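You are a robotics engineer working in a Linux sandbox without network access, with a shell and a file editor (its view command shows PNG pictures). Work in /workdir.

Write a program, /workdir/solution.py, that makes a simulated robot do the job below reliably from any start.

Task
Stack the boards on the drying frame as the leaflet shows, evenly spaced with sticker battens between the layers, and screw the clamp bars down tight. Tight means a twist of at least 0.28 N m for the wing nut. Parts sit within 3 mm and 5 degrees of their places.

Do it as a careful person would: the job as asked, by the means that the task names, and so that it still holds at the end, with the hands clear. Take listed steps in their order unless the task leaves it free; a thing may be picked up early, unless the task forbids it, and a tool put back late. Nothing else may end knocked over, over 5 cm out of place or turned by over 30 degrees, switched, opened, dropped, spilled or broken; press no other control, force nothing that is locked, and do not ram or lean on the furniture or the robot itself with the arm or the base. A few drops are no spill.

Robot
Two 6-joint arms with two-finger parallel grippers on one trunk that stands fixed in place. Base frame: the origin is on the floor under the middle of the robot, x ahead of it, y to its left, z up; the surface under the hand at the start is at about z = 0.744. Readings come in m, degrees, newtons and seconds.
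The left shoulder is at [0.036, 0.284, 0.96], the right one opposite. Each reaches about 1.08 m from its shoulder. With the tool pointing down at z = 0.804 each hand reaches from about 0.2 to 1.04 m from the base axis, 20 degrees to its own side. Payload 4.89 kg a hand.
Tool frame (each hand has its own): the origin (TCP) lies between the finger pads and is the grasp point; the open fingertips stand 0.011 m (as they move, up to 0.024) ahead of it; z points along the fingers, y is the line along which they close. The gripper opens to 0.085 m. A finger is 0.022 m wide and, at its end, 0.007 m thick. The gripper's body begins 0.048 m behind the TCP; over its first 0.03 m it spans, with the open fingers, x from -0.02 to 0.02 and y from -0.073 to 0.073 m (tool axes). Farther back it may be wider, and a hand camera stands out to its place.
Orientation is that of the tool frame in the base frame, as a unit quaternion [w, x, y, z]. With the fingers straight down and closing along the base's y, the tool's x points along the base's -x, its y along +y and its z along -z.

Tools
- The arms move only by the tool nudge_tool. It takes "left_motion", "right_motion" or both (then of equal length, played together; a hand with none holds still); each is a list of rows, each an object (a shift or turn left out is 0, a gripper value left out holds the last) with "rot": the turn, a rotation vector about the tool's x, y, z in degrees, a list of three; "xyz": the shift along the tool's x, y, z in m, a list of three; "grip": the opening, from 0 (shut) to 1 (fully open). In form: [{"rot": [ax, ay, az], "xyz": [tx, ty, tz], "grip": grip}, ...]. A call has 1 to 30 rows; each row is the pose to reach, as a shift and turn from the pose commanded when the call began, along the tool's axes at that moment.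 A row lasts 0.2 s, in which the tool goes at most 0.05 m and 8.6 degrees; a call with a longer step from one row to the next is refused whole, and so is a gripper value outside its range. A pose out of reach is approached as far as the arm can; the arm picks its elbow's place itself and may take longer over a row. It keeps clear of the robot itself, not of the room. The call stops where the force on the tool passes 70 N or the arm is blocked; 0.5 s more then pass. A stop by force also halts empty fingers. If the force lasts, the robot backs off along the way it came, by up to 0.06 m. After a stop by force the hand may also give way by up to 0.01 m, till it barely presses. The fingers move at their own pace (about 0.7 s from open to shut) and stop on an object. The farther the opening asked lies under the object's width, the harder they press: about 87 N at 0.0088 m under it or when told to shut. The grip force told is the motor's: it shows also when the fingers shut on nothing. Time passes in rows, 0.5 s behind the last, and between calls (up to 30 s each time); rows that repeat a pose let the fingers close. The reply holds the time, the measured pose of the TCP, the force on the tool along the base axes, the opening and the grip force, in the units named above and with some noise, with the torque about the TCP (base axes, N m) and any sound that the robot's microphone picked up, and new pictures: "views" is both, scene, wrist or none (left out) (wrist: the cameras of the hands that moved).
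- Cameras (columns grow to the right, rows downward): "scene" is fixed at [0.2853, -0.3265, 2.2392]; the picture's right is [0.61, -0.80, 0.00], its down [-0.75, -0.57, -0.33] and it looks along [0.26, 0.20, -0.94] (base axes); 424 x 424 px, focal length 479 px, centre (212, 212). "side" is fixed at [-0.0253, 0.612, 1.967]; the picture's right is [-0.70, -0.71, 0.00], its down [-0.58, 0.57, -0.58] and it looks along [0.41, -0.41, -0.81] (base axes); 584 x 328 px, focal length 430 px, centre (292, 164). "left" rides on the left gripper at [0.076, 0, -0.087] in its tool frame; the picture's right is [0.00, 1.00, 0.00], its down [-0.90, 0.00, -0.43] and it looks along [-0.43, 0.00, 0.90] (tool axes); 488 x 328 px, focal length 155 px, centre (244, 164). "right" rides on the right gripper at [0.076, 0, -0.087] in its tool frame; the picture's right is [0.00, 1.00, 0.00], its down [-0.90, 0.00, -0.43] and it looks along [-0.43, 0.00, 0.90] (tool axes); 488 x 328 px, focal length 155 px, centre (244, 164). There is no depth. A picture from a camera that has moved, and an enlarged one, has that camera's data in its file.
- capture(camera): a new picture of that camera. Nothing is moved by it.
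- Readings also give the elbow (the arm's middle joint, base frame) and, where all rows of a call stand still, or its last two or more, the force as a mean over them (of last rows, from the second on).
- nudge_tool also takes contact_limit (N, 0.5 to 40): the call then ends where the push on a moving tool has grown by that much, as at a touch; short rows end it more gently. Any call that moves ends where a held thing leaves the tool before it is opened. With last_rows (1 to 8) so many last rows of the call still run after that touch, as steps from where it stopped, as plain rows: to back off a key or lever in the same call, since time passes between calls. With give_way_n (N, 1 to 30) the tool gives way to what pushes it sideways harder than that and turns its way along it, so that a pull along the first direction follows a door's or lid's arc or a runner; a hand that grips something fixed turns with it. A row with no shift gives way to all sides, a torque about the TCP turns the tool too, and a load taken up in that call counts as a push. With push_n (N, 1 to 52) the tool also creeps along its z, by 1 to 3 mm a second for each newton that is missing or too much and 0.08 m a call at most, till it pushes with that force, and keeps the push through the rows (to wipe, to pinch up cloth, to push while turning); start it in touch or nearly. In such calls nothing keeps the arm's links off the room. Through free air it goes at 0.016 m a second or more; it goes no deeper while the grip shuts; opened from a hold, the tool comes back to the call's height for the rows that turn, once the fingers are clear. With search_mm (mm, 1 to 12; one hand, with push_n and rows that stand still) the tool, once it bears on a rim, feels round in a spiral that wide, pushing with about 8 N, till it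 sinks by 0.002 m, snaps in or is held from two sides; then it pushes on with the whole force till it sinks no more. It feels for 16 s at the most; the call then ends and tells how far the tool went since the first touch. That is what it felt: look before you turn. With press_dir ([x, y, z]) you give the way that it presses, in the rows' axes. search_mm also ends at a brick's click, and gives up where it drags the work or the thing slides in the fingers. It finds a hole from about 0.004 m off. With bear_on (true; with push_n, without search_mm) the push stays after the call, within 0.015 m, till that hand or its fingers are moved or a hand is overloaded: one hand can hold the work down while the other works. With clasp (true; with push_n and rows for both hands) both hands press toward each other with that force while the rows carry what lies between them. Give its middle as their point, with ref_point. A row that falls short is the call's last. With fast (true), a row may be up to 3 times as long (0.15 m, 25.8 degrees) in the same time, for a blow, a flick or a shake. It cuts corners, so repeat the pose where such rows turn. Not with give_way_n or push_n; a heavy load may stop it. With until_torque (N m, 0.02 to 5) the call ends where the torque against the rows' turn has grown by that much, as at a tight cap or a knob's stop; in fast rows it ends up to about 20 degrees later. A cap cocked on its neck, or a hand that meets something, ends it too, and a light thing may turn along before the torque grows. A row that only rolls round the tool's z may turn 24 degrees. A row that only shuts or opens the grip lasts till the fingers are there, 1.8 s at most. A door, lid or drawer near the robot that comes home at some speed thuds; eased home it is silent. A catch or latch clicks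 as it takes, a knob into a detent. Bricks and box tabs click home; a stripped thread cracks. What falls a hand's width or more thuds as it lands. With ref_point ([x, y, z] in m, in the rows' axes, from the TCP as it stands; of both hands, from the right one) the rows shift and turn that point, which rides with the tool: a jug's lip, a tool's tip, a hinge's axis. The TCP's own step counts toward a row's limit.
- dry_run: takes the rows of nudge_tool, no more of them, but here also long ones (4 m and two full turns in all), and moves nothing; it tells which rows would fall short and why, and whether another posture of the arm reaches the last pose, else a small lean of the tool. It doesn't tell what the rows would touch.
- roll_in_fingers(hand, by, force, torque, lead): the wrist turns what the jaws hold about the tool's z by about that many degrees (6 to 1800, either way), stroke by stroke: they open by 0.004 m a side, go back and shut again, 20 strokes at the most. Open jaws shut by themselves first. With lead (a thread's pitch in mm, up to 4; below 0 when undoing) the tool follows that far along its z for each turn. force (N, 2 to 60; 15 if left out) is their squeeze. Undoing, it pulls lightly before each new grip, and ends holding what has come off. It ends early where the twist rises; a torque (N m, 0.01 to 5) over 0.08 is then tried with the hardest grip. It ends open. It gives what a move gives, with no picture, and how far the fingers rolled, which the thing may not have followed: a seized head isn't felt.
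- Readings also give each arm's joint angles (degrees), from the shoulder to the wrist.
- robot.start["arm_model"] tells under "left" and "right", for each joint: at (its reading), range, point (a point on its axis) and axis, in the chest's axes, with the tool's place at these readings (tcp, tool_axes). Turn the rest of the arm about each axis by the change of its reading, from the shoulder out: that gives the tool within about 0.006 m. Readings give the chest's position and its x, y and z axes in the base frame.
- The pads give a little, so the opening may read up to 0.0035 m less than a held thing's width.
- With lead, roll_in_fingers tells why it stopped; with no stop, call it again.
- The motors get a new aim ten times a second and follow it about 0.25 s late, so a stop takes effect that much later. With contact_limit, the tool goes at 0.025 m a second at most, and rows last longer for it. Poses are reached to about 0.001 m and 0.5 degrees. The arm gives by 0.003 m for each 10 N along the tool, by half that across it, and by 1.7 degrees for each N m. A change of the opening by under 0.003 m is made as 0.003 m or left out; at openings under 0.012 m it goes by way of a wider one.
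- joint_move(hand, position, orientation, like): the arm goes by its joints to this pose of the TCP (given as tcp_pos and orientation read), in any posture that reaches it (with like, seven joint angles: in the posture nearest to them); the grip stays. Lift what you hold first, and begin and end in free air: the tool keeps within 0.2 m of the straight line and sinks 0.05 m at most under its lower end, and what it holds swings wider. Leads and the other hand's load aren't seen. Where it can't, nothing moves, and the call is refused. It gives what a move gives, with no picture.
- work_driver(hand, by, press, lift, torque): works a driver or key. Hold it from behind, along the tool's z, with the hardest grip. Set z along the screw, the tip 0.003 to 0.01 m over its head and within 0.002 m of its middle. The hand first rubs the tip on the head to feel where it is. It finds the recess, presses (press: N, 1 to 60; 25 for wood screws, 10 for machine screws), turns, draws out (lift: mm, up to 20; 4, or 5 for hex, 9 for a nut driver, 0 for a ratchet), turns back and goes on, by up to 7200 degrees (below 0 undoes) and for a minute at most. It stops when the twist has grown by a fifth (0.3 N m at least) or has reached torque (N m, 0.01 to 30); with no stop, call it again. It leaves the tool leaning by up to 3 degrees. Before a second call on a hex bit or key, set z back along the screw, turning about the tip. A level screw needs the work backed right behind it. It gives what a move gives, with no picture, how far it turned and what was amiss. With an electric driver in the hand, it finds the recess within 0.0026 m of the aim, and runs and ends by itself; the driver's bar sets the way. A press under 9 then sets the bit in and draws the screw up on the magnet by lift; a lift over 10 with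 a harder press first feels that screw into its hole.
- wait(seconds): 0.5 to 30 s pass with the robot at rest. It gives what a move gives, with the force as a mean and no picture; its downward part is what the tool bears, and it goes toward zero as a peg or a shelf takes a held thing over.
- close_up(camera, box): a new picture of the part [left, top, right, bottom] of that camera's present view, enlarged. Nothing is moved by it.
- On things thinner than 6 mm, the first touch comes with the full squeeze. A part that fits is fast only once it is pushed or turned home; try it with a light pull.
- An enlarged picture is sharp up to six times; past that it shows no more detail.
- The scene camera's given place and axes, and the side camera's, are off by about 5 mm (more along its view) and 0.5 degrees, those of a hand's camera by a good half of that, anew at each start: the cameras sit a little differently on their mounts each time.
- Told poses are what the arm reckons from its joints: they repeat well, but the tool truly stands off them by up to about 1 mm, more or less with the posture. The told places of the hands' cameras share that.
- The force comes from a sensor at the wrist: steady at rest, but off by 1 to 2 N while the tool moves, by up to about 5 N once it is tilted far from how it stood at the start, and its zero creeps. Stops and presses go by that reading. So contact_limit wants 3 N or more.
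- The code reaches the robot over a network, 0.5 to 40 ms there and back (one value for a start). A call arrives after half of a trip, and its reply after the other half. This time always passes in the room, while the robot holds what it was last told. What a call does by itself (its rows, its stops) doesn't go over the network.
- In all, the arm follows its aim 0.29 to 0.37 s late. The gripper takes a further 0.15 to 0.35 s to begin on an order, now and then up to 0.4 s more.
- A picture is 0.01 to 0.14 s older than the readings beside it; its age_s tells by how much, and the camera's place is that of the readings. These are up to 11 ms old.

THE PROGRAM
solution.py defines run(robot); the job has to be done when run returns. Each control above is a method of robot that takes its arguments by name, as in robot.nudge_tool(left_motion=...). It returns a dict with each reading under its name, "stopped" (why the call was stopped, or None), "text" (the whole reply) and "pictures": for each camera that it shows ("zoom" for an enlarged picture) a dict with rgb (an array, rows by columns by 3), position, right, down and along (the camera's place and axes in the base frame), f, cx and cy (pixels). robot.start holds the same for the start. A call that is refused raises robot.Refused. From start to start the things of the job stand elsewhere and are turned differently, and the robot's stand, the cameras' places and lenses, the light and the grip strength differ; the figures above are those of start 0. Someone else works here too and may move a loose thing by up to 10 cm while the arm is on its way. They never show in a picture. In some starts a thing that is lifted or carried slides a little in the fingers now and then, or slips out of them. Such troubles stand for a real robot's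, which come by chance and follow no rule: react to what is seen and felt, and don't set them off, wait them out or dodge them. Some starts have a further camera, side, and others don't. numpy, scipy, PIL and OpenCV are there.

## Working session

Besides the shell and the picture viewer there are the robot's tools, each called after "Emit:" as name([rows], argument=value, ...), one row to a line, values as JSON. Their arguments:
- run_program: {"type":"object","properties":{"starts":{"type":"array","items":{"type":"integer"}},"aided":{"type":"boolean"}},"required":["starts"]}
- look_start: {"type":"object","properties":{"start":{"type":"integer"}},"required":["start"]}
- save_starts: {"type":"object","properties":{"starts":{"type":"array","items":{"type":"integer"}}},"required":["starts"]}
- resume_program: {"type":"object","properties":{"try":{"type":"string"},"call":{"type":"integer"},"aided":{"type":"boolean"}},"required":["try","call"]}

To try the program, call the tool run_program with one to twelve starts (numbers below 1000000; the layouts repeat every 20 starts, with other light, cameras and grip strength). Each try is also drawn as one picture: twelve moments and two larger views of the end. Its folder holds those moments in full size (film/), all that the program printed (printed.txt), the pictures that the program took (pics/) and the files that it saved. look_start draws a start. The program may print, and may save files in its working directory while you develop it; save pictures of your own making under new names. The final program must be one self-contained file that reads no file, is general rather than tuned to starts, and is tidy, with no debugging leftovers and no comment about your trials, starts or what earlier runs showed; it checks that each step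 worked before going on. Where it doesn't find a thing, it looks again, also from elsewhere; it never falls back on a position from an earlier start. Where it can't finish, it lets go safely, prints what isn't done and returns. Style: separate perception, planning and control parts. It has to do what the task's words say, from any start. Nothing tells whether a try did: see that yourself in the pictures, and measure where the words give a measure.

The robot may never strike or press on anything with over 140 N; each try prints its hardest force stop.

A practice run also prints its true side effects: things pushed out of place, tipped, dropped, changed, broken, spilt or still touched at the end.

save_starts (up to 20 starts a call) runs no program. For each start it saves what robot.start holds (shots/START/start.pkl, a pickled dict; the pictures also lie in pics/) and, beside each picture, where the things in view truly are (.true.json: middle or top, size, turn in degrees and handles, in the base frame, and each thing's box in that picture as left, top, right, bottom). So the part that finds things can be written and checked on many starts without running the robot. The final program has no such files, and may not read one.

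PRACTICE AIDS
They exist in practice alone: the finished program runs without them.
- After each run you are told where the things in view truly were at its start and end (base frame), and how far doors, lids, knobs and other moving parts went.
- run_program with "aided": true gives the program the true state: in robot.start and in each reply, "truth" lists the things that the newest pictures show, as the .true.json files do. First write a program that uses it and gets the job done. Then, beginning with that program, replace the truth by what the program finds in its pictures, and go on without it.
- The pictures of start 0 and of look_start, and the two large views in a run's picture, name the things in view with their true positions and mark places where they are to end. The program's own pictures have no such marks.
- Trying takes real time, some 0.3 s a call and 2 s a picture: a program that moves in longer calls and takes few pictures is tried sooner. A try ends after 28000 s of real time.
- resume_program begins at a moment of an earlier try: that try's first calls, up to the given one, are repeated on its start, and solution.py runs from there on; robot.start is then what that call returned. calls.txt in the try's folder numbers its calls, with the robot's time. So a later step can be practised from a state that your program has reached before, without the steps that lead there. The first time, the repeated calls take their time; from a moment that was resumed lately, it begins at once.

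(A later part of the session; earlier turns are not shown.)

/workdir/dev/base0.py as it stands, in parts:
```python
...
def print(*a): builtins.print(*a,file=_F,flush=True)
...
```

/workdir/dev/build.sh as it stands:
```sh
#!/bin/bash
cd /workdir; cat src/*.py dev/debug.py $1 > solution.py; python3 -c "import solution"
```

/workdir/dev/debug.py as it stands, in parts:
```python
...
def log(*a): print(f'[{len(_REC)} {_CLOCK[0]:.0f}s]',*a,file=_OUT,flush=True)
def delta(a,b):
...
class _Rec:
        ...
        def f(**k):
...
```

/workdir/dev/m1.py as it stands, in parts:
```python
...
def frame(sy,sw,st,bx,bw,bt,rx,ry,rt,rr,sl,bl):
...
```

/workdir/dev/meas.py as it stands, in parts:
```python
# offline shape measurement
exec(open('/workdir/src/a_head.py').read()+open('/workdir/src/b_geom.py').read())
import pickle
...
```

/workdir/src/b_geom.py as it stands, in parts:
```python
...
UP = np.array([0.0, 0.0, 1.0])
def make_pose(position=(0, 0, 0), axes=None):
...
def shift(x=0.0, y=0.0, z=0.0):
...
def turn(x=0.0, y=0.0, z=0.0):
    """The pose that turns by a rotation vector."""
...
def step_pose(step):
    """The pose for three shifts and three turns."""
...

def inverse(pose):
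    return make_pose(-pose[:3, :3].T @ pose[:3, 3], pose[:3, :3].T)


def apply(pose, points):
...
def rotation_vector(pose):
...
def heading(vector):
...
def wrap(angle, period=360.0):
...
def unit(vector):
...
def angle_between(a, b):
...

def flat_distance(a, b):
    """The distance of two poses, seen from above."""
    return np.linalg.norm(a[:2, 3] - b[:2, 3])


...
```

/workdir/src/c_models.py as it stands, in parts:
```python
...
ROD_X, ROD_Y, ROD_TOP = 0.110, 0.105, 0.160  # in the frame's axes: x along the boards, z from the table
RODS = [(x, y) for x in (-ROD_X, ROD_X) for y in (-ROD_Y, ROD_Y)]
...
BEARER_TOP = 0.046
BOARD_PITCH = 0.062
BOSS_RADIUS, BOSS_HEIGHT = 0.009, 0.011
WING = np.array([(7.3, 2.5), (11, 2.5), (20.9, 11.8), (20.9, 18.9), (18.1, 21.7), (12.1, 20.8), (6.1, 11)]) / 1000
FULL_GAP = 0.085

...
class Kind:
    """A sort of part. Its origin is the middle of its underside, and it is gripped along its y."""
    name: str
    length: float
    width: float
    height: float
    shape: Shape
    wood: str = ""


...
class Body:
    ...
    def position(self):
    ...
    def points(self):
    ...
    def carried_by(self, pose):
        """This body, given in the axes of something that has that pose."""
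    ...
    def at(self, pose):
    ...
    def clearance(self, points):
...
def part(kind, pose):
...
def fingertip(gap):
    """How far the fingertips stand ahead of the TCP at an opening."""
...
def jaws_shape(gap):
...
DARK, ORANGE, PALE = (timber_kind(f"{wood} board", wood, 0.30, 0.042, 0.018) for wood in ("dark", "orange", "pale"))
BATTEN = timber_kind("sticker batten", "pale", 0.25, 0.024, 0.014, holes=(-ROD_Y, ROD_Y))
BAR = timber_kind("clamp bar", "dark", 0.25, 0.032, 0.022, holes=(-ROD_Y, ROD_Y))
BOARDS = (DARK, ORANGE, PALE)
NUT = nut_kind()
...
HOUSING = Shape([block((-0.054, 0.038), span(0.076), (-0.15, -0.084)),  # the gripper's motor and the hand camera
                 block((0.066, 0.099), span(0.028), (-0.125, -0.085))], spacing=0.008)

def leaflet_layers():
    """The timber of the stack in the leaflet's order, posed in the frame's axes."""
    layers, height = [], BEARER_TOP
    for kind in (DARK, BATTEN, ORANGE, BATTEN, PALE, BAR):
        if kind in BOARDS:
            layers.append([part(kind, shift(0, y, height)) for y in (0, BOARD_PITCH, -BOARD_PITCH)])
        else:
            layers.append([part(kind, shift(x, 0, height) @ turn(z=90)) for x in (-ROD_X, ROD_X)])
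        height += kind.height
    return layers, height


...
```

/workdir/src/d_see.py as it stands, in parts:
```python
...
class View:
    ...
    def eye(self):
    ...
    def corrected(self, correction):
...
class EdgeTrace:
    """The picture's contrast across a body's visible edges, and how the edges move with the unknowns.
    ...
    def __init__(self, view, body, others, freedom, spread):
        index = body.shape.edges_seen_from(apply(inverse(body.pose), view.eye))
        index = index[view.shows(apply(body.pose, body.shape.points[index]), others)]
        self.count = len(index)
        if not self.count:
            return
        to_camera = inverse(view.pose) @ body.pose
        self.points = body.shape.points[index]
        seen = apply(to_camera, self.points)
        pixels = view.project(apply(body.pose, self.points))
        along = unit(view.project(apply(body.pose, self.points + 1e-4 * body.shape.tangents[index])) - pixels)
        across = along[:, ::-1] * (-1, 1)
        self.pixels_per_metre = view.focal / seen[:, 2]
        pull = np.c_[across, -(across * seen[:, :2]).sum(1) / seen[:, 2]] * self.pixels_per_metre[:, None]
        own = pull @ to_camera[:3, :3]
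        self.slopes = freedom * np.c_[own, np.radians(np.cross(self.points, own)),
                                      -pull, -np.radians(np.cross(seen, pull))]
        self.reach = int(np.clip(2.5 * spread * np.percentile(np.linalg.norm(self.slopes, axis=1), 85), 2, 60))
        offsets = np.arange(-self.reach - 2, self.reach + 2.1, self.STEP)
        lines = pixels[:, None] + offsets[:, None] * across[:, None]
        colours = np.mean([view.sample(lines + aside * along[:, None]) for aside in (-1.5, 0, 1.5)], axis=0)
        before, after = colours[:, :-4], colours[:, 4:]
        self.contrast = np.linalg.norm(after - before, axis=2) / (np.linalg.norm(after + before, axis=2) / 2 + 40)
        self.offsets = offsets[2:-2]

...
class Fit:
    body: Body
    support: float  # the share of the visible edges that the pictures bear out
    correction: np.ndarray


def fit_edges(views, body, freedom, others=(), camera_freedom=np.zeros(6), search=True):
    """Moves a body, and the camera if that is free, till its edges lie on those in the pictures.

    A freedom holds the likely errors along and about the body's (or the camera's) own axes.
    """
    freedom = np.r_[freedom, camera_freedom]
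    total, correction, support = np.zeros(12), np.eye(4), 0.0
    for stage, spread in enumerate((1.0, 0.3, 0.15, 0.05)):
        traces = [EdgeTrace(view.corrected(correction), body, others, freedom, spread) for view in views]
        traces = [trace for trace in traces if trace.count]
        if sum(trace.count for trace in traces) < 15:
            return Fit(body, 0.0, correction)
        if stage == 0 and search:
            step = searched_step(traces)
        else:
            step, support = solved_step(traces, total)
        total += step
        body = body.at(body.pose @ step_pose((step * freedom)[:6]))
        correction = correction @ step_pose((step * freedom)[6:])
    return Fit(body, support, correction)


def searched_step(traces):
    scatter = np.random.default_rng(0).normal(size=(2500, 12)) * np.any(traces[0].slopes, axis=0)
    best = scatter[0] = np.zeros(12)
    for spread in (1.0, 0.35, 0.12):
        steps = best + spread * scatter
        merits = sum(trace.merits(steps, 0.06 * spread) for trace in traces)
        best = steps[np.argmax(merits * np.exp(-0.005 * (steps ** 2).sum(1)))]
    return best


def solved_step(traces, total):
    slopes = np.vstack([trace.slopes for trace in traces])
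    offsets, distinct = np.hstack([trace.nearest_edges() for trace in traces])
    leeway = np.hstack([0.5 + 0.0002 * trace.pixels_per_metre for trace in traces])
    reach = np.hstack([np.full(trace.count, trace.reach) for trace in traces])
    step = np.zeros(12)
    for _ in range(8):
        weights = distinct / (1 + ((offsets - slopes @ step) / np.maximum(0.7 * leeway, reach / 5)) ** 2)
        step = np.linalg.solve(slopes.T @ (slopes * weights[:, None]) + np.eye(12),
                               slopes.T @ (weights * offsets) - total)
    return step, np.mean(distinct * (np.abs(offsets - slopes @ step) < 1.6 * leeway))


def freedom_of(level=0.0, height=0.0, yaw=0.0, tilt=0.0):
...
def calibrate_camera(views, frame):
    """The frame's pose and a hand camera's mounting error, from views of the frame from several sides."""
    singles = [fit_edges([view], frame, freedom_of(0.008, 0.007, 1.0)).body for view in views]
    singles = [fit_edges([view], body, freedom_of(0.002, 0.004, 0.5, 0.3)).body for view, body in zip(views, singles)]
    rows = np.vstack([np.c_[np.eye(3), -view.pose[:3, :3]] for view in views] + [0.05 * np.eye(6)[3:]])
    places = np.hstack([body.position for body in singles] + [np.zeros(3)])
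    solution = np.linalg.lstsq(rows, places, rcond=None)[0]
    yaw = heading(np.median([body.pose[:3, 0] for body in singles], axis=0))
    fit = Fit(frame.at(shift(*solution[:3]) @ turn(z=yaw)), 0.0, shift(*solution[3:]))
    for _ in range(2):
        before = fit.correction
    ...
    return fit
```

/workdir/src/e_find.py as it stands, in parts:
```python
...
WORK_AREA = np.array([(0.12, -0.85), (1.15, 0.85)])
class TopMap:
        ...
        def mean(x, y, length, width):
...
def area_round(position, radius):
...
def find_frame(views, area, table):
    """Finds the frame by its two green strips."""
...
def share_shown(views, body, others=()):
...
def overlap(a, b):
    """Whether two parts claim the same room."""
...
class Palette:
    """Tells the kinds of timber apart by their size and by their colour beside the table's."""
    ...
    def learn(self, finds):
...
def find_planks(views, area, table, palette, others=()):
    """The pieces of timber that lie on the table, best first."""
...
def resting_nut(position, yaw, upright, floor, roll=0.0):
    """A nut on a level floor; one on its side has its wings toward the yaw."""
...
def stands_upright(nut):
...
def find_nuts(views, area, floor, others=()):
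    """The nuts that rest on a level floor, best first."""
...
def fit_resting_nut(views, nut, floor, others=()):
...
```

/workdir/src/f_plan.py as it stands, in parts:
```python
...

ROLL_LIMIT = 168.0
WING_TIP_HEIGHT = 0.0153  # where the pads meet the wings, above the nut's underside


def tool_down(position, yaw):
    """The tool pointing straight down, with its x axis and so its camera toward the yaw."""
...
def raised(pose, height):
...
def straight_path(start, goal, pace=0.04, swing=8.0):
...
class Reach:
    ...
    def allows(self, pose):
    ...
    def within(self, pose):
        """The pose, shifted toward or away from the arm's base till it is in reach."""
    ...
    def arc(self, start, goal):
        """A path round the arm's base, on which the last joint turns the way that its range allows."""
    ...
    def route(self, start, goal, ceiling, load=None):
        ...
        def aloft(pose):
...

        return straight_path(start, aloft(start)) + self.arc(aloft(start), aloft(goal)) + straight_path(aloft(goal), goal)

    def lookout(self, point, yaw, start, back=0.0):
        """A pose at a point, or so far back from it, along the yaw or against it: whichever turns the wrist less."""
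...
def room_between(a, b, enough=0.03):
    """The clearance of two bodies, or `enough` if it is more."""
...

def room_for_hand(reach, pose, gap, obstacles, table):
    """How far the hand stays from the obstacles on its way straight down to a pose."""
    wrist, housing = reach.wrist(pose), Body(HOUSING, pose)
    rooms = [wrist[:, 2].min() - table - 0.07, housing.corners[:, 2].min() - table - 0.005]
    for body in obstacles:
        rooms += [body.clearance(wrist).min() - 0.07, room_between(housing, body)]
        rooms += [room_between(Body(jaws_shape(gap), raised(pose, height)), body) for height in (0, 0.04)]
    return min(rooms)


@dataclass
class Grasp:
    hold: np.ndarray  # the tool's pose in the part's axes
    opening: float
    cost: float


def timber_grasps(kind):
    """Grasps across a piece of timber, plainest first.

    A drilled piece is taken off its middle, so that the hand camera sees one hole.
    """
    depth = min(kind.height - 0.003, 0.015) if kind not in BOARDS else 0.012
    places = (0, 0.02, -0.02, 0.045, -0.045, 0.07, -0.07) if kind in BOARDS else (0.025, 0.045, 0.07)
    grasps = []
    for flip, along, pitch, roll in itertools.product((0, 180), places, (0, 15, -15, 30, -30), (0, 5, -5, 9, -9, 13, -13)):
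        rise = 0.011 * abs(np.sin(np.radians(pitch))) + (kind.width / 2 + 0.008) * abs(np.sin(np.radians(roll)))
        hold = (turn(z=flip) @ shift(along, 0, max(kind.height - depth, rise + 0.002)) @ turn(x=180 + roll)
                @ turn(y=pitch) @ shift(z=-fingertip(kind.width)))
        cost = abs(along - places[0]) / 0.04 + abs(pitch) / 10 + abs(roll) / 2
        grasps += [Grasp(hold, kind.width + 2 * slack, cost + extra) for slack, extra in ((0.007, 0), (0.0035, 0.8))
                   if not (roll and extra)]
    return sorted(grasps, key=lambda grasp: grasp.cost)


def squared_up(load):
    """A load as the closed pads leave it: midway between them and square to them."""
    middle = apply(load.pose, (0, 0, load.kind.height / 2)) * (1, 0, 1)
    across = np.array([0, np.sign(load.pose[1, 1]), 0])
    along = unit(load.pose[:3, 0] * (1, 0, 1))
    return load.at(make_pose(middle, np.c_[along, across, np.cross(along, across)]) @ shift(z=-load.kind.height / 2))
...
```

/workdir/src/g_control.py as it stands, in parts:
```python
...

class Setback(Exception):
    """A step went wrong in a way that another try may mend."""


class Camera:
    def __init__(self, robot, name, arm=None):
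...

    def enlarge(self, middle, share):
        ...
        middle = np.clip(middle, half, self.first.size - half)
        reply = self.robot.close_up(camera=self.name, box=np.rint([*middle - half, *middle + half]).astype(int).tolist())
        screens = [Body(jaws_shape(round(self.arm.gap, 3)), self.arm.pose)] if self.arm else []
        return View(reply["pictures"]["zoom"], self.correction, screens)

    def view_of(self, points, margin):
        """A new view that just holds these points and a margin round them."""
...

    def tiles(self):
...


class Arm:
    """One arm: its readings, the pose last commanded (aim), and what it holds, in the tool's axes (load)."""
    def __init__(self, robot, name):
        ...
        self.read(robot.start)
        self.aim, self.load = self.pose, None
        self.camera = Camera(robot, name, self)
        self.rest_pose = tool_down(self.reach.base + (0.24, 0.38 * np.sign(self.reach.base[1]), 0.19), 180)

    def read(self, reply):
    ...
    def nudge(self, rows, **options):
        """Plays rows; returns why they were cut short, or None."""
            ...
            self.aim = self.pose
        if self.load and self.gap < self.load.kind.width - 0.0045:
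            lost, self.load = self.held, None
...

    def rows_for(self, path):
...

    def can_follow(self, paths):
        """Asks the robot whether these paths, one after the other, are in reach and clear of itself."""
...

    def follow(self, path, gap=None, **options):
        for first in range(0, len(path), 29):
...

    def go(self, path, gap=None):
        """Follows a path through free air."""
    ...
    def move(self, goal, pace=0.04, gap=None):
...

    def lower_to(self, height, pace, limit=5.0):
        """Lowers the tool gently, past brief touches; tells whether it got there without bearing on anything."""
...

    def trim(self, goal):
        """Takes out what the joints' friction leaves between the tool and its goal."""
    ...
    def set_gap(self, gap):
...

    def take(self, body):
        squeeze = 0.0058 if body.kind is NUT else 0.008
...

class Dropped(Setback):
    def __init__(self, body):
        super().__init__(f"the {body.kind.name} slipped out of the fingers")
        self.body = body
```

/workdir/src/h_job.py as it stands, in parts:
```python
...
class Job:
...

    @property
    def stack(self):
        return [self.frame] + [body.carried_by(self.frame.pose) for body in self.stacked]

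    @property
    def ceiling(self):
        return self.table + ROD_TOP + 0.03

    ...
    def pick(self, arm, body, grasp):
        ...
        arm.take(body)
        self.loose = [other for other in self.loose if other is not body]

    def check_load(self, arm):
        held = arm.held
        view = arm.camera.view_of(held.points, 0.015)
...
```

```bash
cd /workdir && cat runs/016_start2/out.txt | cut -c1-260 | awk '/ step /{n++; if(n%2) next} {print}' | head -170
```

```text
[0 0s] NUT (-0.11, -0.105) right
[3 724s]   nut [0.83, 0.78] True [ 0.4508 -0.0177  0.7396] 0.99 [ 0. -0.  0.]mm [0.   0.   0.02]deg
[4 724s]   nut grasp 0.1 0.0119 30
[6 728s]   still there 0.93 [ 0.1 -0.1  0.4]mm [0. 0. 0.]deg
[11 735s]   load 0.98 [0.3 0.4 0.7]mm [-0.6  -0.78 -0.38]deg gap 0.042
[13 737s]   load 0.96 [ 0.1 -0.3  0. ]mm [-0.03  0.07  0.01]deg gap 0.042
[15 740s]   frame 0.81 [0.1 0.2 0. ]mm [0.   0.   0.04]deg
[18 748s]   load 0.99 [ 0.5  0.1 -0.1]mm [ 0.09 -0.46  0.19]deg gap 0.042
[21 752s]     ~ stopped in row 8 (right hand): touch
[22 754s]     ~ stopped in row 4 (right hand): touch
[23 755s]     ~ stopped in row 3 (right hand): touch
[24 756s]     ~ stopped in row 4 (right hand): touch
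[24 756s]   on rod False [-0.4 -1.   2.4] [ 0.0001 -0.0006 -0.0025]
[25 763s]   started [-0.3 -0.2  2.3] [ 0.07 -0.15  0.04] [ 0.0005 -0.0007 -0.0034]
[26 765s]   pulled [-1.1 -0.1 -6.4] [ 0.05 -0.17  0.02] [ 0.0004 -0.0007 -0.0034]
[27 766s]   eased [-1.6 -0.4 -1.5] [ 0.06 -0.14  0.02] [ 0.0004 -0.0007 -0.0034]
[32 775s]    stroke 0 89.4 [-0.9  0.1  1.7] [ 0.02 -0.11  0.04] 0.042 [ 0.0002 -0.0002  0.0359]
[34 780s]    stroke 1 89.4 [-1.2  0.   2.1] [ 0.03 -0.2   0.03] 0.042 [ 0.0001 -0.0003  0.0353]
[36 786s]    stroke 2 89.4 [-0.7 -0.5  2.3] [ 0.04 -0.11  0.05] 0.042 [ 0.0002 -0.0006  0.0351]
[38 792s]    stroke 3 89.3 [-1.1  0.6  2. ] [-0.05 -0.19  0.04] 0.042 [-0.0001 -0.0002  0.0348]
[40 798s]    stroke 4 89.6 [-0.9  0.3  1.7] [-0.04 -0.14  0.04] 0.042 [ 0.0001 -0.0003  0.034 ]
[42 804s]    stroke 5 89.4 [-1.2  0.   1.9] [ 0.01 -0.21  0.04] 0.042 [ 0.0001 -0.0003  0.0335]
[44 810s]    stroke 6 89.6 [-1.1 -0.3  4.7] [ 0.04 -0.17  0.04] 0.042 [-0.     -0.0002  0.0329]
[46 815s]    stroke 7 89.7 [-1.  -0.1  4.9] [ 0.03 -0.15  0.04] 0.042 [ 0.0003 -0.0001  0.0324]
[48 821s]    stroke 8 89.6 [-1.5  0.   1.5] [-0.02 -0.18  0.04] 0.042 [ 0.0003 -0.0004  0.0315]
[50 827s]    stroke 9 89.4 [-1.2 -0.5  1.8] [ 0.09 -0.13  0.04] 0.042 [0.0002 0.0003 0.0308]
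[52 833s]    stroke 10 89.2 [-1.2 -0.7  1.8] [ 0.04 -0.18  0.06] 0.042 [ 0.0005 -0.0007  0.0303]
[56 838s]    step -79.0 [-1.   0.1  2.1] [ 0.   -0.18  0.03] 0.042 [ 0.0003 -0.0003  0.03  ]
[58 840s]    step -66.9 [-0.6  0.2  1.9] [-0.02 -0.13  0.06] 0.042 [ 0.0003 -0.0003  0.0299]
[60 842s]    step -54.9 [-0.7  0.   1.8] [ 0.02 -0.14  0.05] 0.042 [ 0.0003 -0.0003  0.0299]
[62 843s]    step -42.7 [-1.   0.1  1.9] [-0.02 -0.15  0.05] 0.042 [ 0.0003 -0.0003  0.0299]
[64 845s]    step -30.8 [-0.9  0.2  2.1] [-0.02 -0.13  0.04] 0.042 [ 0.0003 -0.0003  0.0298]
[66 847s]    step -18.9 [-1.1  0.1  2. ] [ 0.   -0.17  0.05] 0.042 [ 0.0003 -0.0003  0.0298]
[68 848s]    step -6.8 [-1.   0.3  1.6] [-0.02 -0.17  0.04] 0.042 [ 0.0003 -0.0002  0.0297]
[70 850s]    step 5.3 [-1.2  0.   2. ] [ 0.01 -0.2   0.05] 0.042 [ 0.0003 -0.0002  0.0297]
[72 852s]    step 17.2 [-1.1  0.3  2. ] [-0.03 -0.18  0.03] 0.042 [ 0.0003 -0.0002  0.0296]
[74 853s]    step 29.5 [-1.3  0.2  2.1] [-0.03 -0.21  0.04] 0.042 [ 0.0003 -0.0002  0.0296]
[76 855s]    step 41.3 [-1.3 -0.1  2. ] [ 0.01 -0.22  0.05] 0.042 [ 0.0003 -0.0002  0.0295]
[78 857s]    step 53.6 [-1.1  0.   1.9] [ 0.02 -0.17  0.05] 0.042 [ 0.0003 -0.0002  0.0295]
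[80 859s]    step 65.5 [-1.6 -0.3 -1.4] [ 0.08 -0.19  0.04] 0.042 [ 0.0003 -0.0002  0.0295]
[82 860s]    step 77.4 [-1.9  0.3 -1.4] [-0.02 -0.23  0.05] 0.042 [ 0.0003 -0.0002  0.0294]
[84 862s]    step 89.4 [-1.5  0.3 -1.3] [-0.03 -0.15  0.05] 0.042 [ 0.0003 -0.0002  0.0294]
[89 870s]    rest -86.2 [-1.1 -0.3  2. ] [ 0.05 -0.2   0.82] 0.042 [ 0.0005 -0.0003  0.0295]
[90 872s]    rest -86.1 [-0.4 -0.6  2. ] [ 0.05 -0.07  0.86] 0.042 [ 0.0005 -0.0003  0.0295]
[91 873s]    rest -86.0 [-0.2 -0.5  1.9] [ 0.06 -0.07  0.8 ] 0.042 [ 0.0005 -0.0003  0.0295]
[92 875s]    more -85.7 [-1.5 -0.9  1.9] [ 0.05 -0.13  0.93] 0.042 [ 0.0005 -0.0003  0.0295]
[96 878s] NUT (-0.11, 0.105) right
[100 883s]   nut [0.8] False [0.4476 0.0403 0.7486] 0.96 [ 0.   0.2 -0.1]mm [ 0.55 -0.05 -1.8 ]deg
[101 883s]   nut grasp 0.46 0.0135 138
[103 891s]   still there 0.62 [ 0.7 -0.6 -0.7]mm [0. 0. 0.]deg
[107 897s]   load 0.98 [-0.3 -0.1  0.6]mm [ 0.24 -0.04 -3.96]deg gap 0.042
[109 899s]   load 0.97 [ 0.3 -0.1 -0.1]mm [-0.02 -0.16  0.16]deg gap 0.042
[110 899s]   stand [0.4752 0.0585] [ 0.3285  0.6909 -0.644 ] 153
[112 904s]   load 0.94 [-0.6  0.5  0.5]mm [-0.35 -0.54 -0.5 ]deg gap 0.042
[113 906s]   stood True [-1.4 -0.1  2.5] [ 1.1  0.1 -0.3]mm [-0.24  0.04  0.17]deg
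[120 917s]   nut [0.65] True [0.4741 0.0587 0.7396] 0.99 [0. 0. 0.]mm [ 0.    0.   -0.14]deg
[121 917s]   nut grasp 0.08 0.0075 -23
[123 920s]   still there 0.96 [-0.1 -0.1  0.4]mm [0. 0. 0.]deg
[128 927s]   load 0.96 [-0.4  0.4  0.9]mm [-0.27 -0.83 -0.23]deg gap 0.042
[130 929s]   load 0.99 [-0.2  0.   0.2]mm [0.09 0.06 0.08]deg gap 0.042
[132 933s]   frame 0.82 [0.1 0.1 0. ]mm [ 0.    0.   -0.04]deg
[135 941s]   load 0.99 [ 0.2 -0.2 -0.2]mm [-0.51 -0.04  0.17]deg gap 0.042
[138 945s]     ~ stopped in row 9 (right hand): touch
[139 947s]     ~ stopped in row 5 (right hand): touch
[139 947s]   on rod False [-1.3 -0.8  4.9] [ 0.     -0.0006 -0.0005]
[140 953s]   started [-0.8 -1.8  3.9] [-0.01 -0.17 -0.02] [ 0.0005 -0.0012  0.0005]
[141 955s]   pulled [-0.5 -0.3  2.4] [ 0.05 -0.14 -0.01] [ 0.0003 -0.0001  0.0037]
[142 956s]   eased [-1.1 -0.7  3.3] [ 0.07 -0.16  0.  ] [ 0.0002 -0.0002  0.0018]
[145 963s]    stroke 0 89.6 [-0.7 -0.3  3.1] [ 0.   -0.14  0.01] 0.042 [-0.0002 -0.0007  0.0403]
[147 969s]    stroke 1 89.7 [-1.  -0.5  2.1] [ 0.02 -0.24  0.  ] 0.042 [-0.0003 -0.0004  0.0396]
[149 975s]    stroke 2 89.8 [-1.2 -0.7  2.9] [ 0.02 -0.18  0.  ] 0.042 [ 0.     -0.0008  0.0383]
[151 980s]    stroke 3 89.8 [-0.9 -0.4  2.9] [-0.01 -0.15  0.01] 0.042 [-0.0007 -0.0008  0.038 ]
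[153 986s]    stroke 4 89.6 [-0.9 -0.5  2.4] [-0.01 -0.16  0.  ] 0.042 [-0.0007 -0.0011  0.0379]
[155 992s]    stroke 5 89.8 [-1.4 -0.6  2.7] [ 0.03 -0.19  0.  ] 0.042 [-0.0006 -0.0011  0.0369]
[157 998s]    stroke 6 89.8 [-1.6 -1.1  2.9] [ 0.08 -0.22  0.  ] 0.042 [-0.0002 -0.0006  0.0364]
[159 1004s]    stroke 7 89.5 [-0.8 -0.6  2.5] [ 0.08 -0.15 -0.02] 0.042 [-0.0003 -0.0011  0.0357]
[161 1009s]    stroke 8 89.6 [-1.4 -0.6  2.3] [ 0.06 -0.21  0.  ] 0.042 [-0.0005 -0.0012  0.0353]
[163 1015s]    stroke 9 89.8 [-1.2 -0.1  2.7] [ 0.01 -0.21  0.  ] 0.042 [-0.0002 -0.0009  0.0341]
[165 1021s]    stroke 10 89.5 [-0.5 -1.   3.6] [ 0.08 -0.12  0.  ] 0.042 [-0.0005 -0.0011  0.0336]
[168 1032s]     ~ fingers rolled: 60.0 | strokes: 1
[168 1032s]    rif -30.2 [-1.3  0.   2.2] [ 0.01 -0.21 -0.01] 0.0609 [-0.003  -0.0015  0.034 ]
[170 1039s]     ~ fingers rolled: 60.0 | strokes: 1
[170 1039s]    rif 29.3 [-0.9  0.2  2.6] [-0.03 -0.15 -0.02] 0.0609 [-0.0031 -0.0021  0.0352]
[172 1046s]     ~ fingers rolled: 60.0 | strokes: 1
[172 1046s]    rif 89.6 [-1.2 -0.1  2.5] [ 0.02 -0.21 -0.01] 0.0609 [-0.0032 -0.0022  0.035 ]
[176 1057s]     ~ fingers rolled: 60.0 | strokes: 1
[176 1057s]    rif -30.5 [-0.8 -0.5  2.8] [ 0.08 -0.14 -0.01] 0.0609 [-0.0031 -0.0019  0.034 ]
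[178 1064s]     ~ fingers rolled: 60.0 | strokes: 1
[178 1064s]    rif 29.5 [-1.2 -0.4  2.5] [ 0.07 -0.2  -0.02] 0.0609 [-0.0032 -0.0023  0.0345]
[180 1071s]     ~ fingers rolled: 60.0 | strokes: 1
[180 1071s]    rif 89.3 [-1.4  0.2  2.3] [-0.03 -0.24 -0.02] 0.0609 [-0.0023 -0.003   0.0338]
[184 1082s]     ~ fingers rolled: 60.0 | strokes: 1
[184 1082s]    rif -30.6 [-0.9 -0.4  2. ] [ 0.06 -0.16 -0.02] 0.0609 [-0.0039 -0.003   0.0339]
[186 1089s]     ~ fingers rolled: 60.0 | strokes: 1
[186 1089s]    rif 29.2 [-1.2  0.   2.2] [ 0.01 -0.19 -0.02] 0.0609 [-0.0029 -0.0045  0.0345]
[188 1096s]     ~ fingers rolled: 60.0 | strokes: 1
[188 1096s]    rif 89.1 [-1.  -0.1  2. ] [ 0.02 -0.17 -0.01] 0.0609 [-0.0031 -0.0045  0.0346]
[192 1107s]     ~ fingers rolled: 60.0 | strokes: 1
[192 1107s]    rif -30.8 [-1.5 -0.1  2.5] [ 0.02 -0.24 -0.02] 0.0603 [-0.0036 -0.0041  0.0345]
[194 1114s]     ~ fingers rolled: 60.0 | strokes: 1
[194 1114s]    rif 29.1 [-1.7 -0.4  2.4] [ 0.06 -0.27 -0.02] 0.0609 [-0.0034 -0.0045  0.0352]
[196 1121s]     ~ fingers rolled: 60.0 | strokes: 1
[196 1121s]    rif 89.0 [-0.9 -0.1  2.1] [ 0.01 -0.17 -0.02] 0.0609 [-0.0032 -0.0047  0.0343]
[200 1132s]     ~ fingers rolled: 60.0 | strokes: 1
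[200 1132s]    rif -30.8 [-1.5 -0.1  2.7] [ 0.02 -0.24 -0.01] 0.0609 [-0.0032 -0.0048  0.0346]
[202 1139s]     ~ fingers rolled: 60.0 | strokes: 1
[202 1139s]    rif 29.0 [-1.4 -0.4  2.4] [ 0.06 -0.23 -0.02] 0.0609 [-0.0032 -0.005   0.0346]
[204 1146s]     ~ fingers rolled: 60.0 | strokes: 1
[204 1146s]    rif 89.3 [-1.2 -0.1  2.7] [ 0.02 -0.21 -0.01] 0.0609 [-0.0035 -0.0053  0.0342]
[208 1158s]     ~ fingers rolled: 60.0 | strokes: 1
[208 1158s]    rif -31.0 [-1.2 -0.2  2.4] [ 0.04 -0.2  -0.02] 0.0609 [-0.0039 -0.0052  0.034 ]
[210 1164s]     ~ fingers rolled: 60.0 | strokes: 1
[210 1164s]    rif 29.0 [-1.4 -0.3  2.4] [ 0.04 -0.23 -0.02] 0.0609 [-0.0033 -0.0055  0.035 ]
[212 1172s]     ~ fingers rolled: 60.0 | strokes: 1
[212 1172s]    rif 89.2 [-1.1 -0.3  2.5] [ 0.04 -0.19 -0.02] 0.0609 [-0.0039 -0.0058  0.0342]
[215 1175s]    rest 89.2 [-0.5 -0.5  3.1] [ 0.06 -0.12 -0.02] 0.042 [-0.0038 -0.0058  0.0345]
[216 1176s]    rest 89.2 [-0.8 -0.6  3.1] [ 0.08 -0.17 -0.01] 0.042 [-0.0038 -0.0058  0.0346]
[217 1178s]    rest 89.2 [-0.6 -0.5  3.2] [ 0.07 -0.15 -0.02] 0.042 [-0.0038 -0.0058  0.0346]
[218 1178s]    more 89.8 [-1.2 -0.6  2.9] [ 0.04 -0.2  -0.02] 0.042 [-0.0038 -0.0058  0.0346]
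[219 1179s]    more 90.2 [-1.3 -0.3  2.9] [ 0.03 -0.19 -0.02] 0.042 [-0.0038 -0.0058  0.0346]
[220 1180s]    more 90.8 [-1.1 -0.4  2.6] [ 0.02 -0.19 -0.02] 0.042 [-0.0038 -0.0058  0.0347]
[221 1181s]    more 91.2 [-1.1 -0.2  2.7] [ 0.01 -0.19 -0.02] 0.042 [-0.0037 -0.0058  0.0347]
[222 1182s]    more 91.7 [-0.7 -0.3  3.2] [ 0.   -0.12 -0.03] 0.042 [-0.0036 -0.0057  0.0343]
[223 1182s]    more 92.2 [-0.6 -0.2  2.7] [ 0.01 -0.16 -0.02] 0.042 [-0.0036 -0.0057  0.0346]
[224 1183s]    more 92.8 [-0.8 -0.5  2.7] [ 0.05 -0.17 -0.02] 0.042 [-0.0035 -0.0058  0.0347]
[225 1184s]    more 93.2 [-1.  -0.4  2.5] [ 0.01 -0.21 -0.02] 0.042 [-0.0035 -0.0058  0.0347]
[226 1185s]    more 93.7 [-0.6 -0.3  2.7] [ 0.01 -0.14 -0.03] 0.042 [-0.0035 -0.0058  0.0348]
[227 1186s]    more 94.2 [-0.7 -0.7  2.8] [ 0.07 -0.15 -0.02] 0.042 [-0.0034 -0.0058  0.0348]
[228 1186s]    more 94.7 [-0.6 -0.6  3.1] [ 0.05 -0.13 -0.02] 0.042 [-0.0034 -0.0059  0.0342]
[229 1187s]    more 95.2 [-0.7 -0.2  2.6] [ 0.   -0.16 -0.01] 0.042 [-0.0034 -0.0059  0.0346]
[233 1190s] END real 672 cpu 3
```

```bash
cd /workdir && cp -r src tmp/src_v1 && python3 - <<'EOF'
import re
def sub(f,a,b):
    s=open(f).read(); assert s.count(a)==1,(f,a,s.count(a)); open(f,'w').write(s.replace(a,b))
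def between(f,a,b,new):
    s=open(f).read(); i=s.index(a); j=s.index(b,i) if b else len(s); open(f,'w').write(s[:i]+new+s[j:])

# geometry
sub('src/b_geom.py','def inverse(pose):','''def turn_about(point, rotation):
    return shift(*point) @ turn(*rotation) @ shift(*-point)


def inverse(pose):''')
sub('src/b_geom.py','def flat_distance(a, b):','''def swing_between(a, b):
    """The rotation vector that takes one direction to another."""
    return angle_between(a, b) * unit(np.cross(a, b))


def flat_distance(a, b):''')

# models
sub('src/c_models.py','''    @property
    def corners(self):
        return apply(self.pose''','''    @property
    def middle(self):
        return apply(self.pose, (0, 0, self.kind.height / 2))

    @property
    def corners(self):
        return apply(self.pose''')
sub('src/c_models.py','Its origin is the middle of its underside, and it is gripped along its y.','Its origin is the middle of its underside; its length runs along x, its width along y.')
sub('src/c_models.py','FULL_GAP = 0.085','THREAD_PITCH = 0.00125\nFULL_GAP = 0.085\nROUGH_TABLE_HEIGHT = 0.744')
between('src/c_models.py','def leaflet_layers():',None,'''def leaflet_slots():
    """The parts in the leaflet's order, posed in the frame's axes."""
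    slots, height = [], BEARER_TOP
    for kind in (DARK, BATTEN, ORANGE, BATTEN, PALE, BAR):
        if kind in BOARDS:
            slots += [part(kind, shift(0, y, height)) for y in (0, BOARD_PITCH, -BOARD_PITCH)]
        else:
            slots += [part(kind, shift(x, 0, height) @ turn(z=90)) for x in (-ROD_X, ROD_X)]
        height += kind.height
    return slots + [part(NUT, shift(*rod, height)) for rod in RODS]


SLOTS = leaflet_slots()


class Bench:
    """What is known of the work: the frame, the part in each filled slot (in the frame's axes), the loose parts."""

    def __init__(self):
        self.frame, self.table = None, ROUGH_TABLE_HEIGHT
        self.filled, self.loose = {}, []
        self.outline = None  # round the piece of the table that has been seen to bear things
        self.misses = []  # the tool poses of picks that failed

    @property
    def stack(self):
        return [self.frame] + [body.carried_by(self.frame.pose) for body in self.filled.values()]

    @property
    def open_slots(self):
        return [slot for slot in SLOTS if slot not in self.filled]

    @property
    def ceiling(self):
        return self.table + ROD_TOP + 0.03

    def target(self, slot):
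        return slot.carried_by(self.frame.pose)

    def neighbours(self, body):
        return self.stack + [other for other in self.loose
                             if other is not body and flat_distance(other.pose, body.pose) < 0.45]

    def forget(self, body):
        self.loose = [other for other in self.loose if other is not body]

    def misses_on(self, body):
        return sum(body.clearance(apply(pose, [(0, 0, 0.015)]))[0] < 0.01 for pose in self.misses)

    def margin_of(self, body):
        """How far a body stays inside the outline."""
        return min(cv2.pointPolygonTest(self.outline, corner[:2].tolist(), True) for corner in body.corners[:8])
''')

# edge fits: support of the cross edges
sub('src/d_see.py','''        self.points = body.shape.points[index]
''','''        self.points = body.shape.points[index]
        self.crosswise = np.abs(body.shape.tangents[index, 1]) > 0.9
''')
sub('src/d_see.py','''    support: float  # the share of the visible edges that the pictures bear out
    correction: np.ndarray
''','''    correction: np.ndarray
    support: float = 0.0  # the share of the visible edges that the pictures bear out
    end_support: float = 0.0  # the same for the edges that run along the body's width
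''')
between('src/d_see.py','    total, correction, support = np.zeros(12)','def searched_step','''    total, correction = np.zeros(12), np.eye(4)
    for stage, spread in enumerate((1.0, 0.3, 0.15, 0.05)):
        traces = [EdgeTrace(view.corrected(correction), body, others, freedom, spread) for view in views]
        traces = [trace for trace in traces if trace.count]
        if sum(trace.count for trace in traces) < 15:
            return Fit(body, correction)
        if stage == 0 and search:
            step = searched_step(traces)
        else:
            step, borne_out = solved_step(traces, total)
        total += step
        body = body.at(body.pose @ step_pose((step * freedom)[:6]))
        correction = correction @ step_pose((step * freedom)[6:])
    ends = borne_out[np.hstack([trace.crosswise for trace in traces])]
    return Fit(body, correction, borne_out.mean(), ends.mean() if len(ends) > 5 else 1.0)


''')
sub('src/d_see.py','return step, np.mean(distinct * (np.abs(offsets - slopes @ step) < 1.6 * leeway))','return step, distinct * (np.abs(offsets - slopes @ step) < 1.6 * leeway)')
sub('src/d_see.py','turn(z=yaw)), 0.0, shift(*solution[3:]))','turn(z=yaw)), shift(*solution[3:]))')

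# planning
sub('src/f_plan.py','''        return straight_path(start, aloft(start)) + self.arc(aloft(start), aloft(goal)) + straight_path(aloft(goal), goal)
''','''        up, over = aloft(start), aloft(goal)
        return straight_path(start, up) + self.arc(up, over) + straight_path(over, goal)
''')
between('src/f_plan.py','def room_for_hand',None,'''def room_for_hand(reach, pose, gap, obstacles, table):
    """How far the hand stays from the obstacles on its way straight down to a pose."""
    wrist = reach.wrist(pose)
    room = min(wrist[:, 2].min() - table - 0.07, Body(HOUSING, pose).corners[:, 2].min() - table - 0.005)
    for body in obstacles:
        room = min(room, body.clearance(wrist).min() - 0.07)
        for shape, margin in ((HOUSING, 0.005), (jaws_shape(round(gap, 3)), 0.0)):
            climb = body.corners[:, 2].max() + 0.015 - Body(shape, pose).corners[:, 2].min()
            for height in np.arange(0, climb, 0.03):
                room = min(room, room_between(Body(shape, raised(pose, height)), body) - margin)
    return room


@dataclass
class Grasp:
    pose: np.ndarray
    width: float
    opening: float
    cost: float
    way_out: np.ndarray


def grasps_across(top, width, height, depth, stances):
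    """Grasps along the y of a pose on a part's top. A stance is (flip, shift along x, pitch, roll, cost)."""
    way_out = unit(UP - top[2, 1] * top[:3, 1])
    for flip, along, pitch, roll, cost in stances:
        rise = 0.011 * abs(np.sin(np.radians(pitch))) + (width / 2 + 0.008) * abs(np.sin(np.radians(roll)))
        reach = min(depth, height - rise - 0.002)
        pose = (top @ turn(z=flip) @ shift(along + 0.6 * reach * np.tan(np.radians(pitch)), 0, -reach)
                @ turn(x=180 + roll) @ turn(y=pitch) @ shift(z=-fingertip(width)))
        yield Grasp(pose, width, width + 0.014, cost, way_out)
        if not roll:
            yield Grasp(pose, width, width + 0.007, cost + 0.8, way_out)


def timber_grasps(body):
    """A piece of timber is best taken off its middle, where the hand camera sees one of its ends."""
    kind = body.kind
    quarters = max(range(4), key=lambda count: (body.pose @ turn(x=90 * count))[2, 2])
    width, height = (kind.height, kind.width) if quarters % 2 else (kind.width, kind.height)
    top = body.pose @ shift(z=kind.height / 2) @ turn(x=90 * quarters) @ shift(z=height / 2)
    stances = [(flip, kind.length / 2 - inset, pitch, roll, cost + abs(pitch) / 10 + abs(roll) / 2)
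               for flip in (0, 180) for inset, cost in ((0.1, 0), (0.08, 0.6), (0.055, 1.6), (0.125, 2.5), (0.025, 4))
               for pitch in (0, 15, -15, 30, -30) for roll in (0, 5, -5, 9, -9, 13, -13)]
    return list(grasps_across(top, width, height, 0.015 if kind is BAR else min(0.012, height - 0.003), stances))


def nut_grasps(nut):
    """A nut is best taken by its wing tips; one on its side with the wrist and its camera toward the wings.

    The other grasps serve to get it out of a tight place.
    """
    leans = list(itertools.product((0, 180), (0, 20, -20, 35, -35)))
    awkward = [(flip, 0, pitch, 0, 6 + abs(pitch) / 20) for flip, pitch in leans]
    if stands_upright(nut):
        by_tips = [(flip, 0, pitch, 0, abs(pitch) / 20) for flip, pitch in leans]
        return [*grasps_across(nut.pose @ shift(z=NUT.height), NUT.width, NUT.height, WING_GRIP_DEPTH, by_tips),
                *grasps_across(nut.pose @ shift(z=BOSS_HEIGHT) @ turn(z=90), NUT.length, BOSS_HEIGHT, 0.009, awkward)]
    top = shift(*nut.position + BOSS_RADIUS * UP) @ turn(z=heading(nut.pose[:, 2]))
    by_tips = [(flip, 0, pitch, 0, abs(pitch + 20) / 40 if flip == 0 and pitch <= 0 else 3 + abs(pitch) / 20)
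               for flip, pitch in leans]
    return [*grasps_across(top @ shift(x=WING_TIP_HEIGHT, z=-0.005), NUT.width, 0.013, 0.011, by_tips),
            *grasps_across(top @ shift(x=0.01) @ turn(z=90), 0.02, NUT.length, 0.015, awkward)]


def squared_up(load):
    """A load as the closed pads leave it: midway between them and square to them."""
    across = max(np.vstack([load.pose[:3, :3].T, -load.pose[:3, :3].T]), key=lambda axis: axis[1])
    return load.carried_by(shift(y=-load.middle[1]) @ turn_about(load.middle, swing_between(across, np.eye(3)[1])))


def settling_release(load, rest):
    """The tool's pose for putting a load down so that it comes to rest like the given body.

    Where the tool would have to lean far for that, the load is let go on an edge, and settles by itself.
    """
    pose = rest.pose @ inverse(load.pose)
    upright = swing_between(pose[:3, 2], -UP)
    spared = max(np.linalg.norm(upright) - 36, 0) * (0.55 if load.kind is NUT else 0.8)
    pose = turn_about(rest.position, spared * unit(upright)) @ pose
    return raised(pose, rest.corners[:, 2].min() - load.carried_by(pose).corners[:, 2].min())


def offset_from(target, body):
    """How far a piece of timber lies from its target, and by what angle it is turned or tilted."""
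    angle = max(abs(wrap(angle_between(body.pose[:3, axis], target.pose[:3, axis]), 180)) for axis in (0, 1))
    return np.linalg.norm(body.middle - target.middle), angle


class Planner:
    """Chooses the arm, the grasp and the place of release."""

    def __init__(self, bench, rig):
        self.bench, self.rig = bench, rig

    def grasp(self, body, slot):
        """The arm and grasp for a part, by preference such that it can go straight to the slot."""
        grasps = nut_grasps(body) if body.kind is NUT else timber_grasps(body)
        for grasp in grasps:
            grasp.cost += 2 * sum(np.allclose(grasp.pose, miss, atol=0.01) for miss in self.bench.misses)
        arms = self.rig.arms_by_distance(body.position, self.bench.target(slot).position)
        offers = [(grasp.cost + 5 * rank, arm, grasp) for rank, arm in enumerate(arms) for grasp in grasps]
        best = np.inf, None, None
        for cost, arm, grasp in sorted(offers, key=lambda offer: offer[0]):
            if cost >= best[0]:
                break
            cost += self.trouble(arm, grasp, body, slot, best[0] - cost)
            if cost < best[0] and self.rig.reaches(arm, grasp.pose):
                best = cost, arm, grasp
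        log("  grasp", round(best[0], 2), *([best[1].name, (inverse(body.pose) @ best[2].pose)[:3, 3], best[2].pose[:3, 2], best[2].opening, "room", round(room_for_hand(best[1].reach, best[2].pose, best[2].opening, self.bench.neighbours(body), self.bench.table), 4), "roll", round(best[1].reach.roll(best[2].pose))] if best[1] else []))
        return best[1:]

    def trouble(self, arm, grasp, body, slot, bearable):
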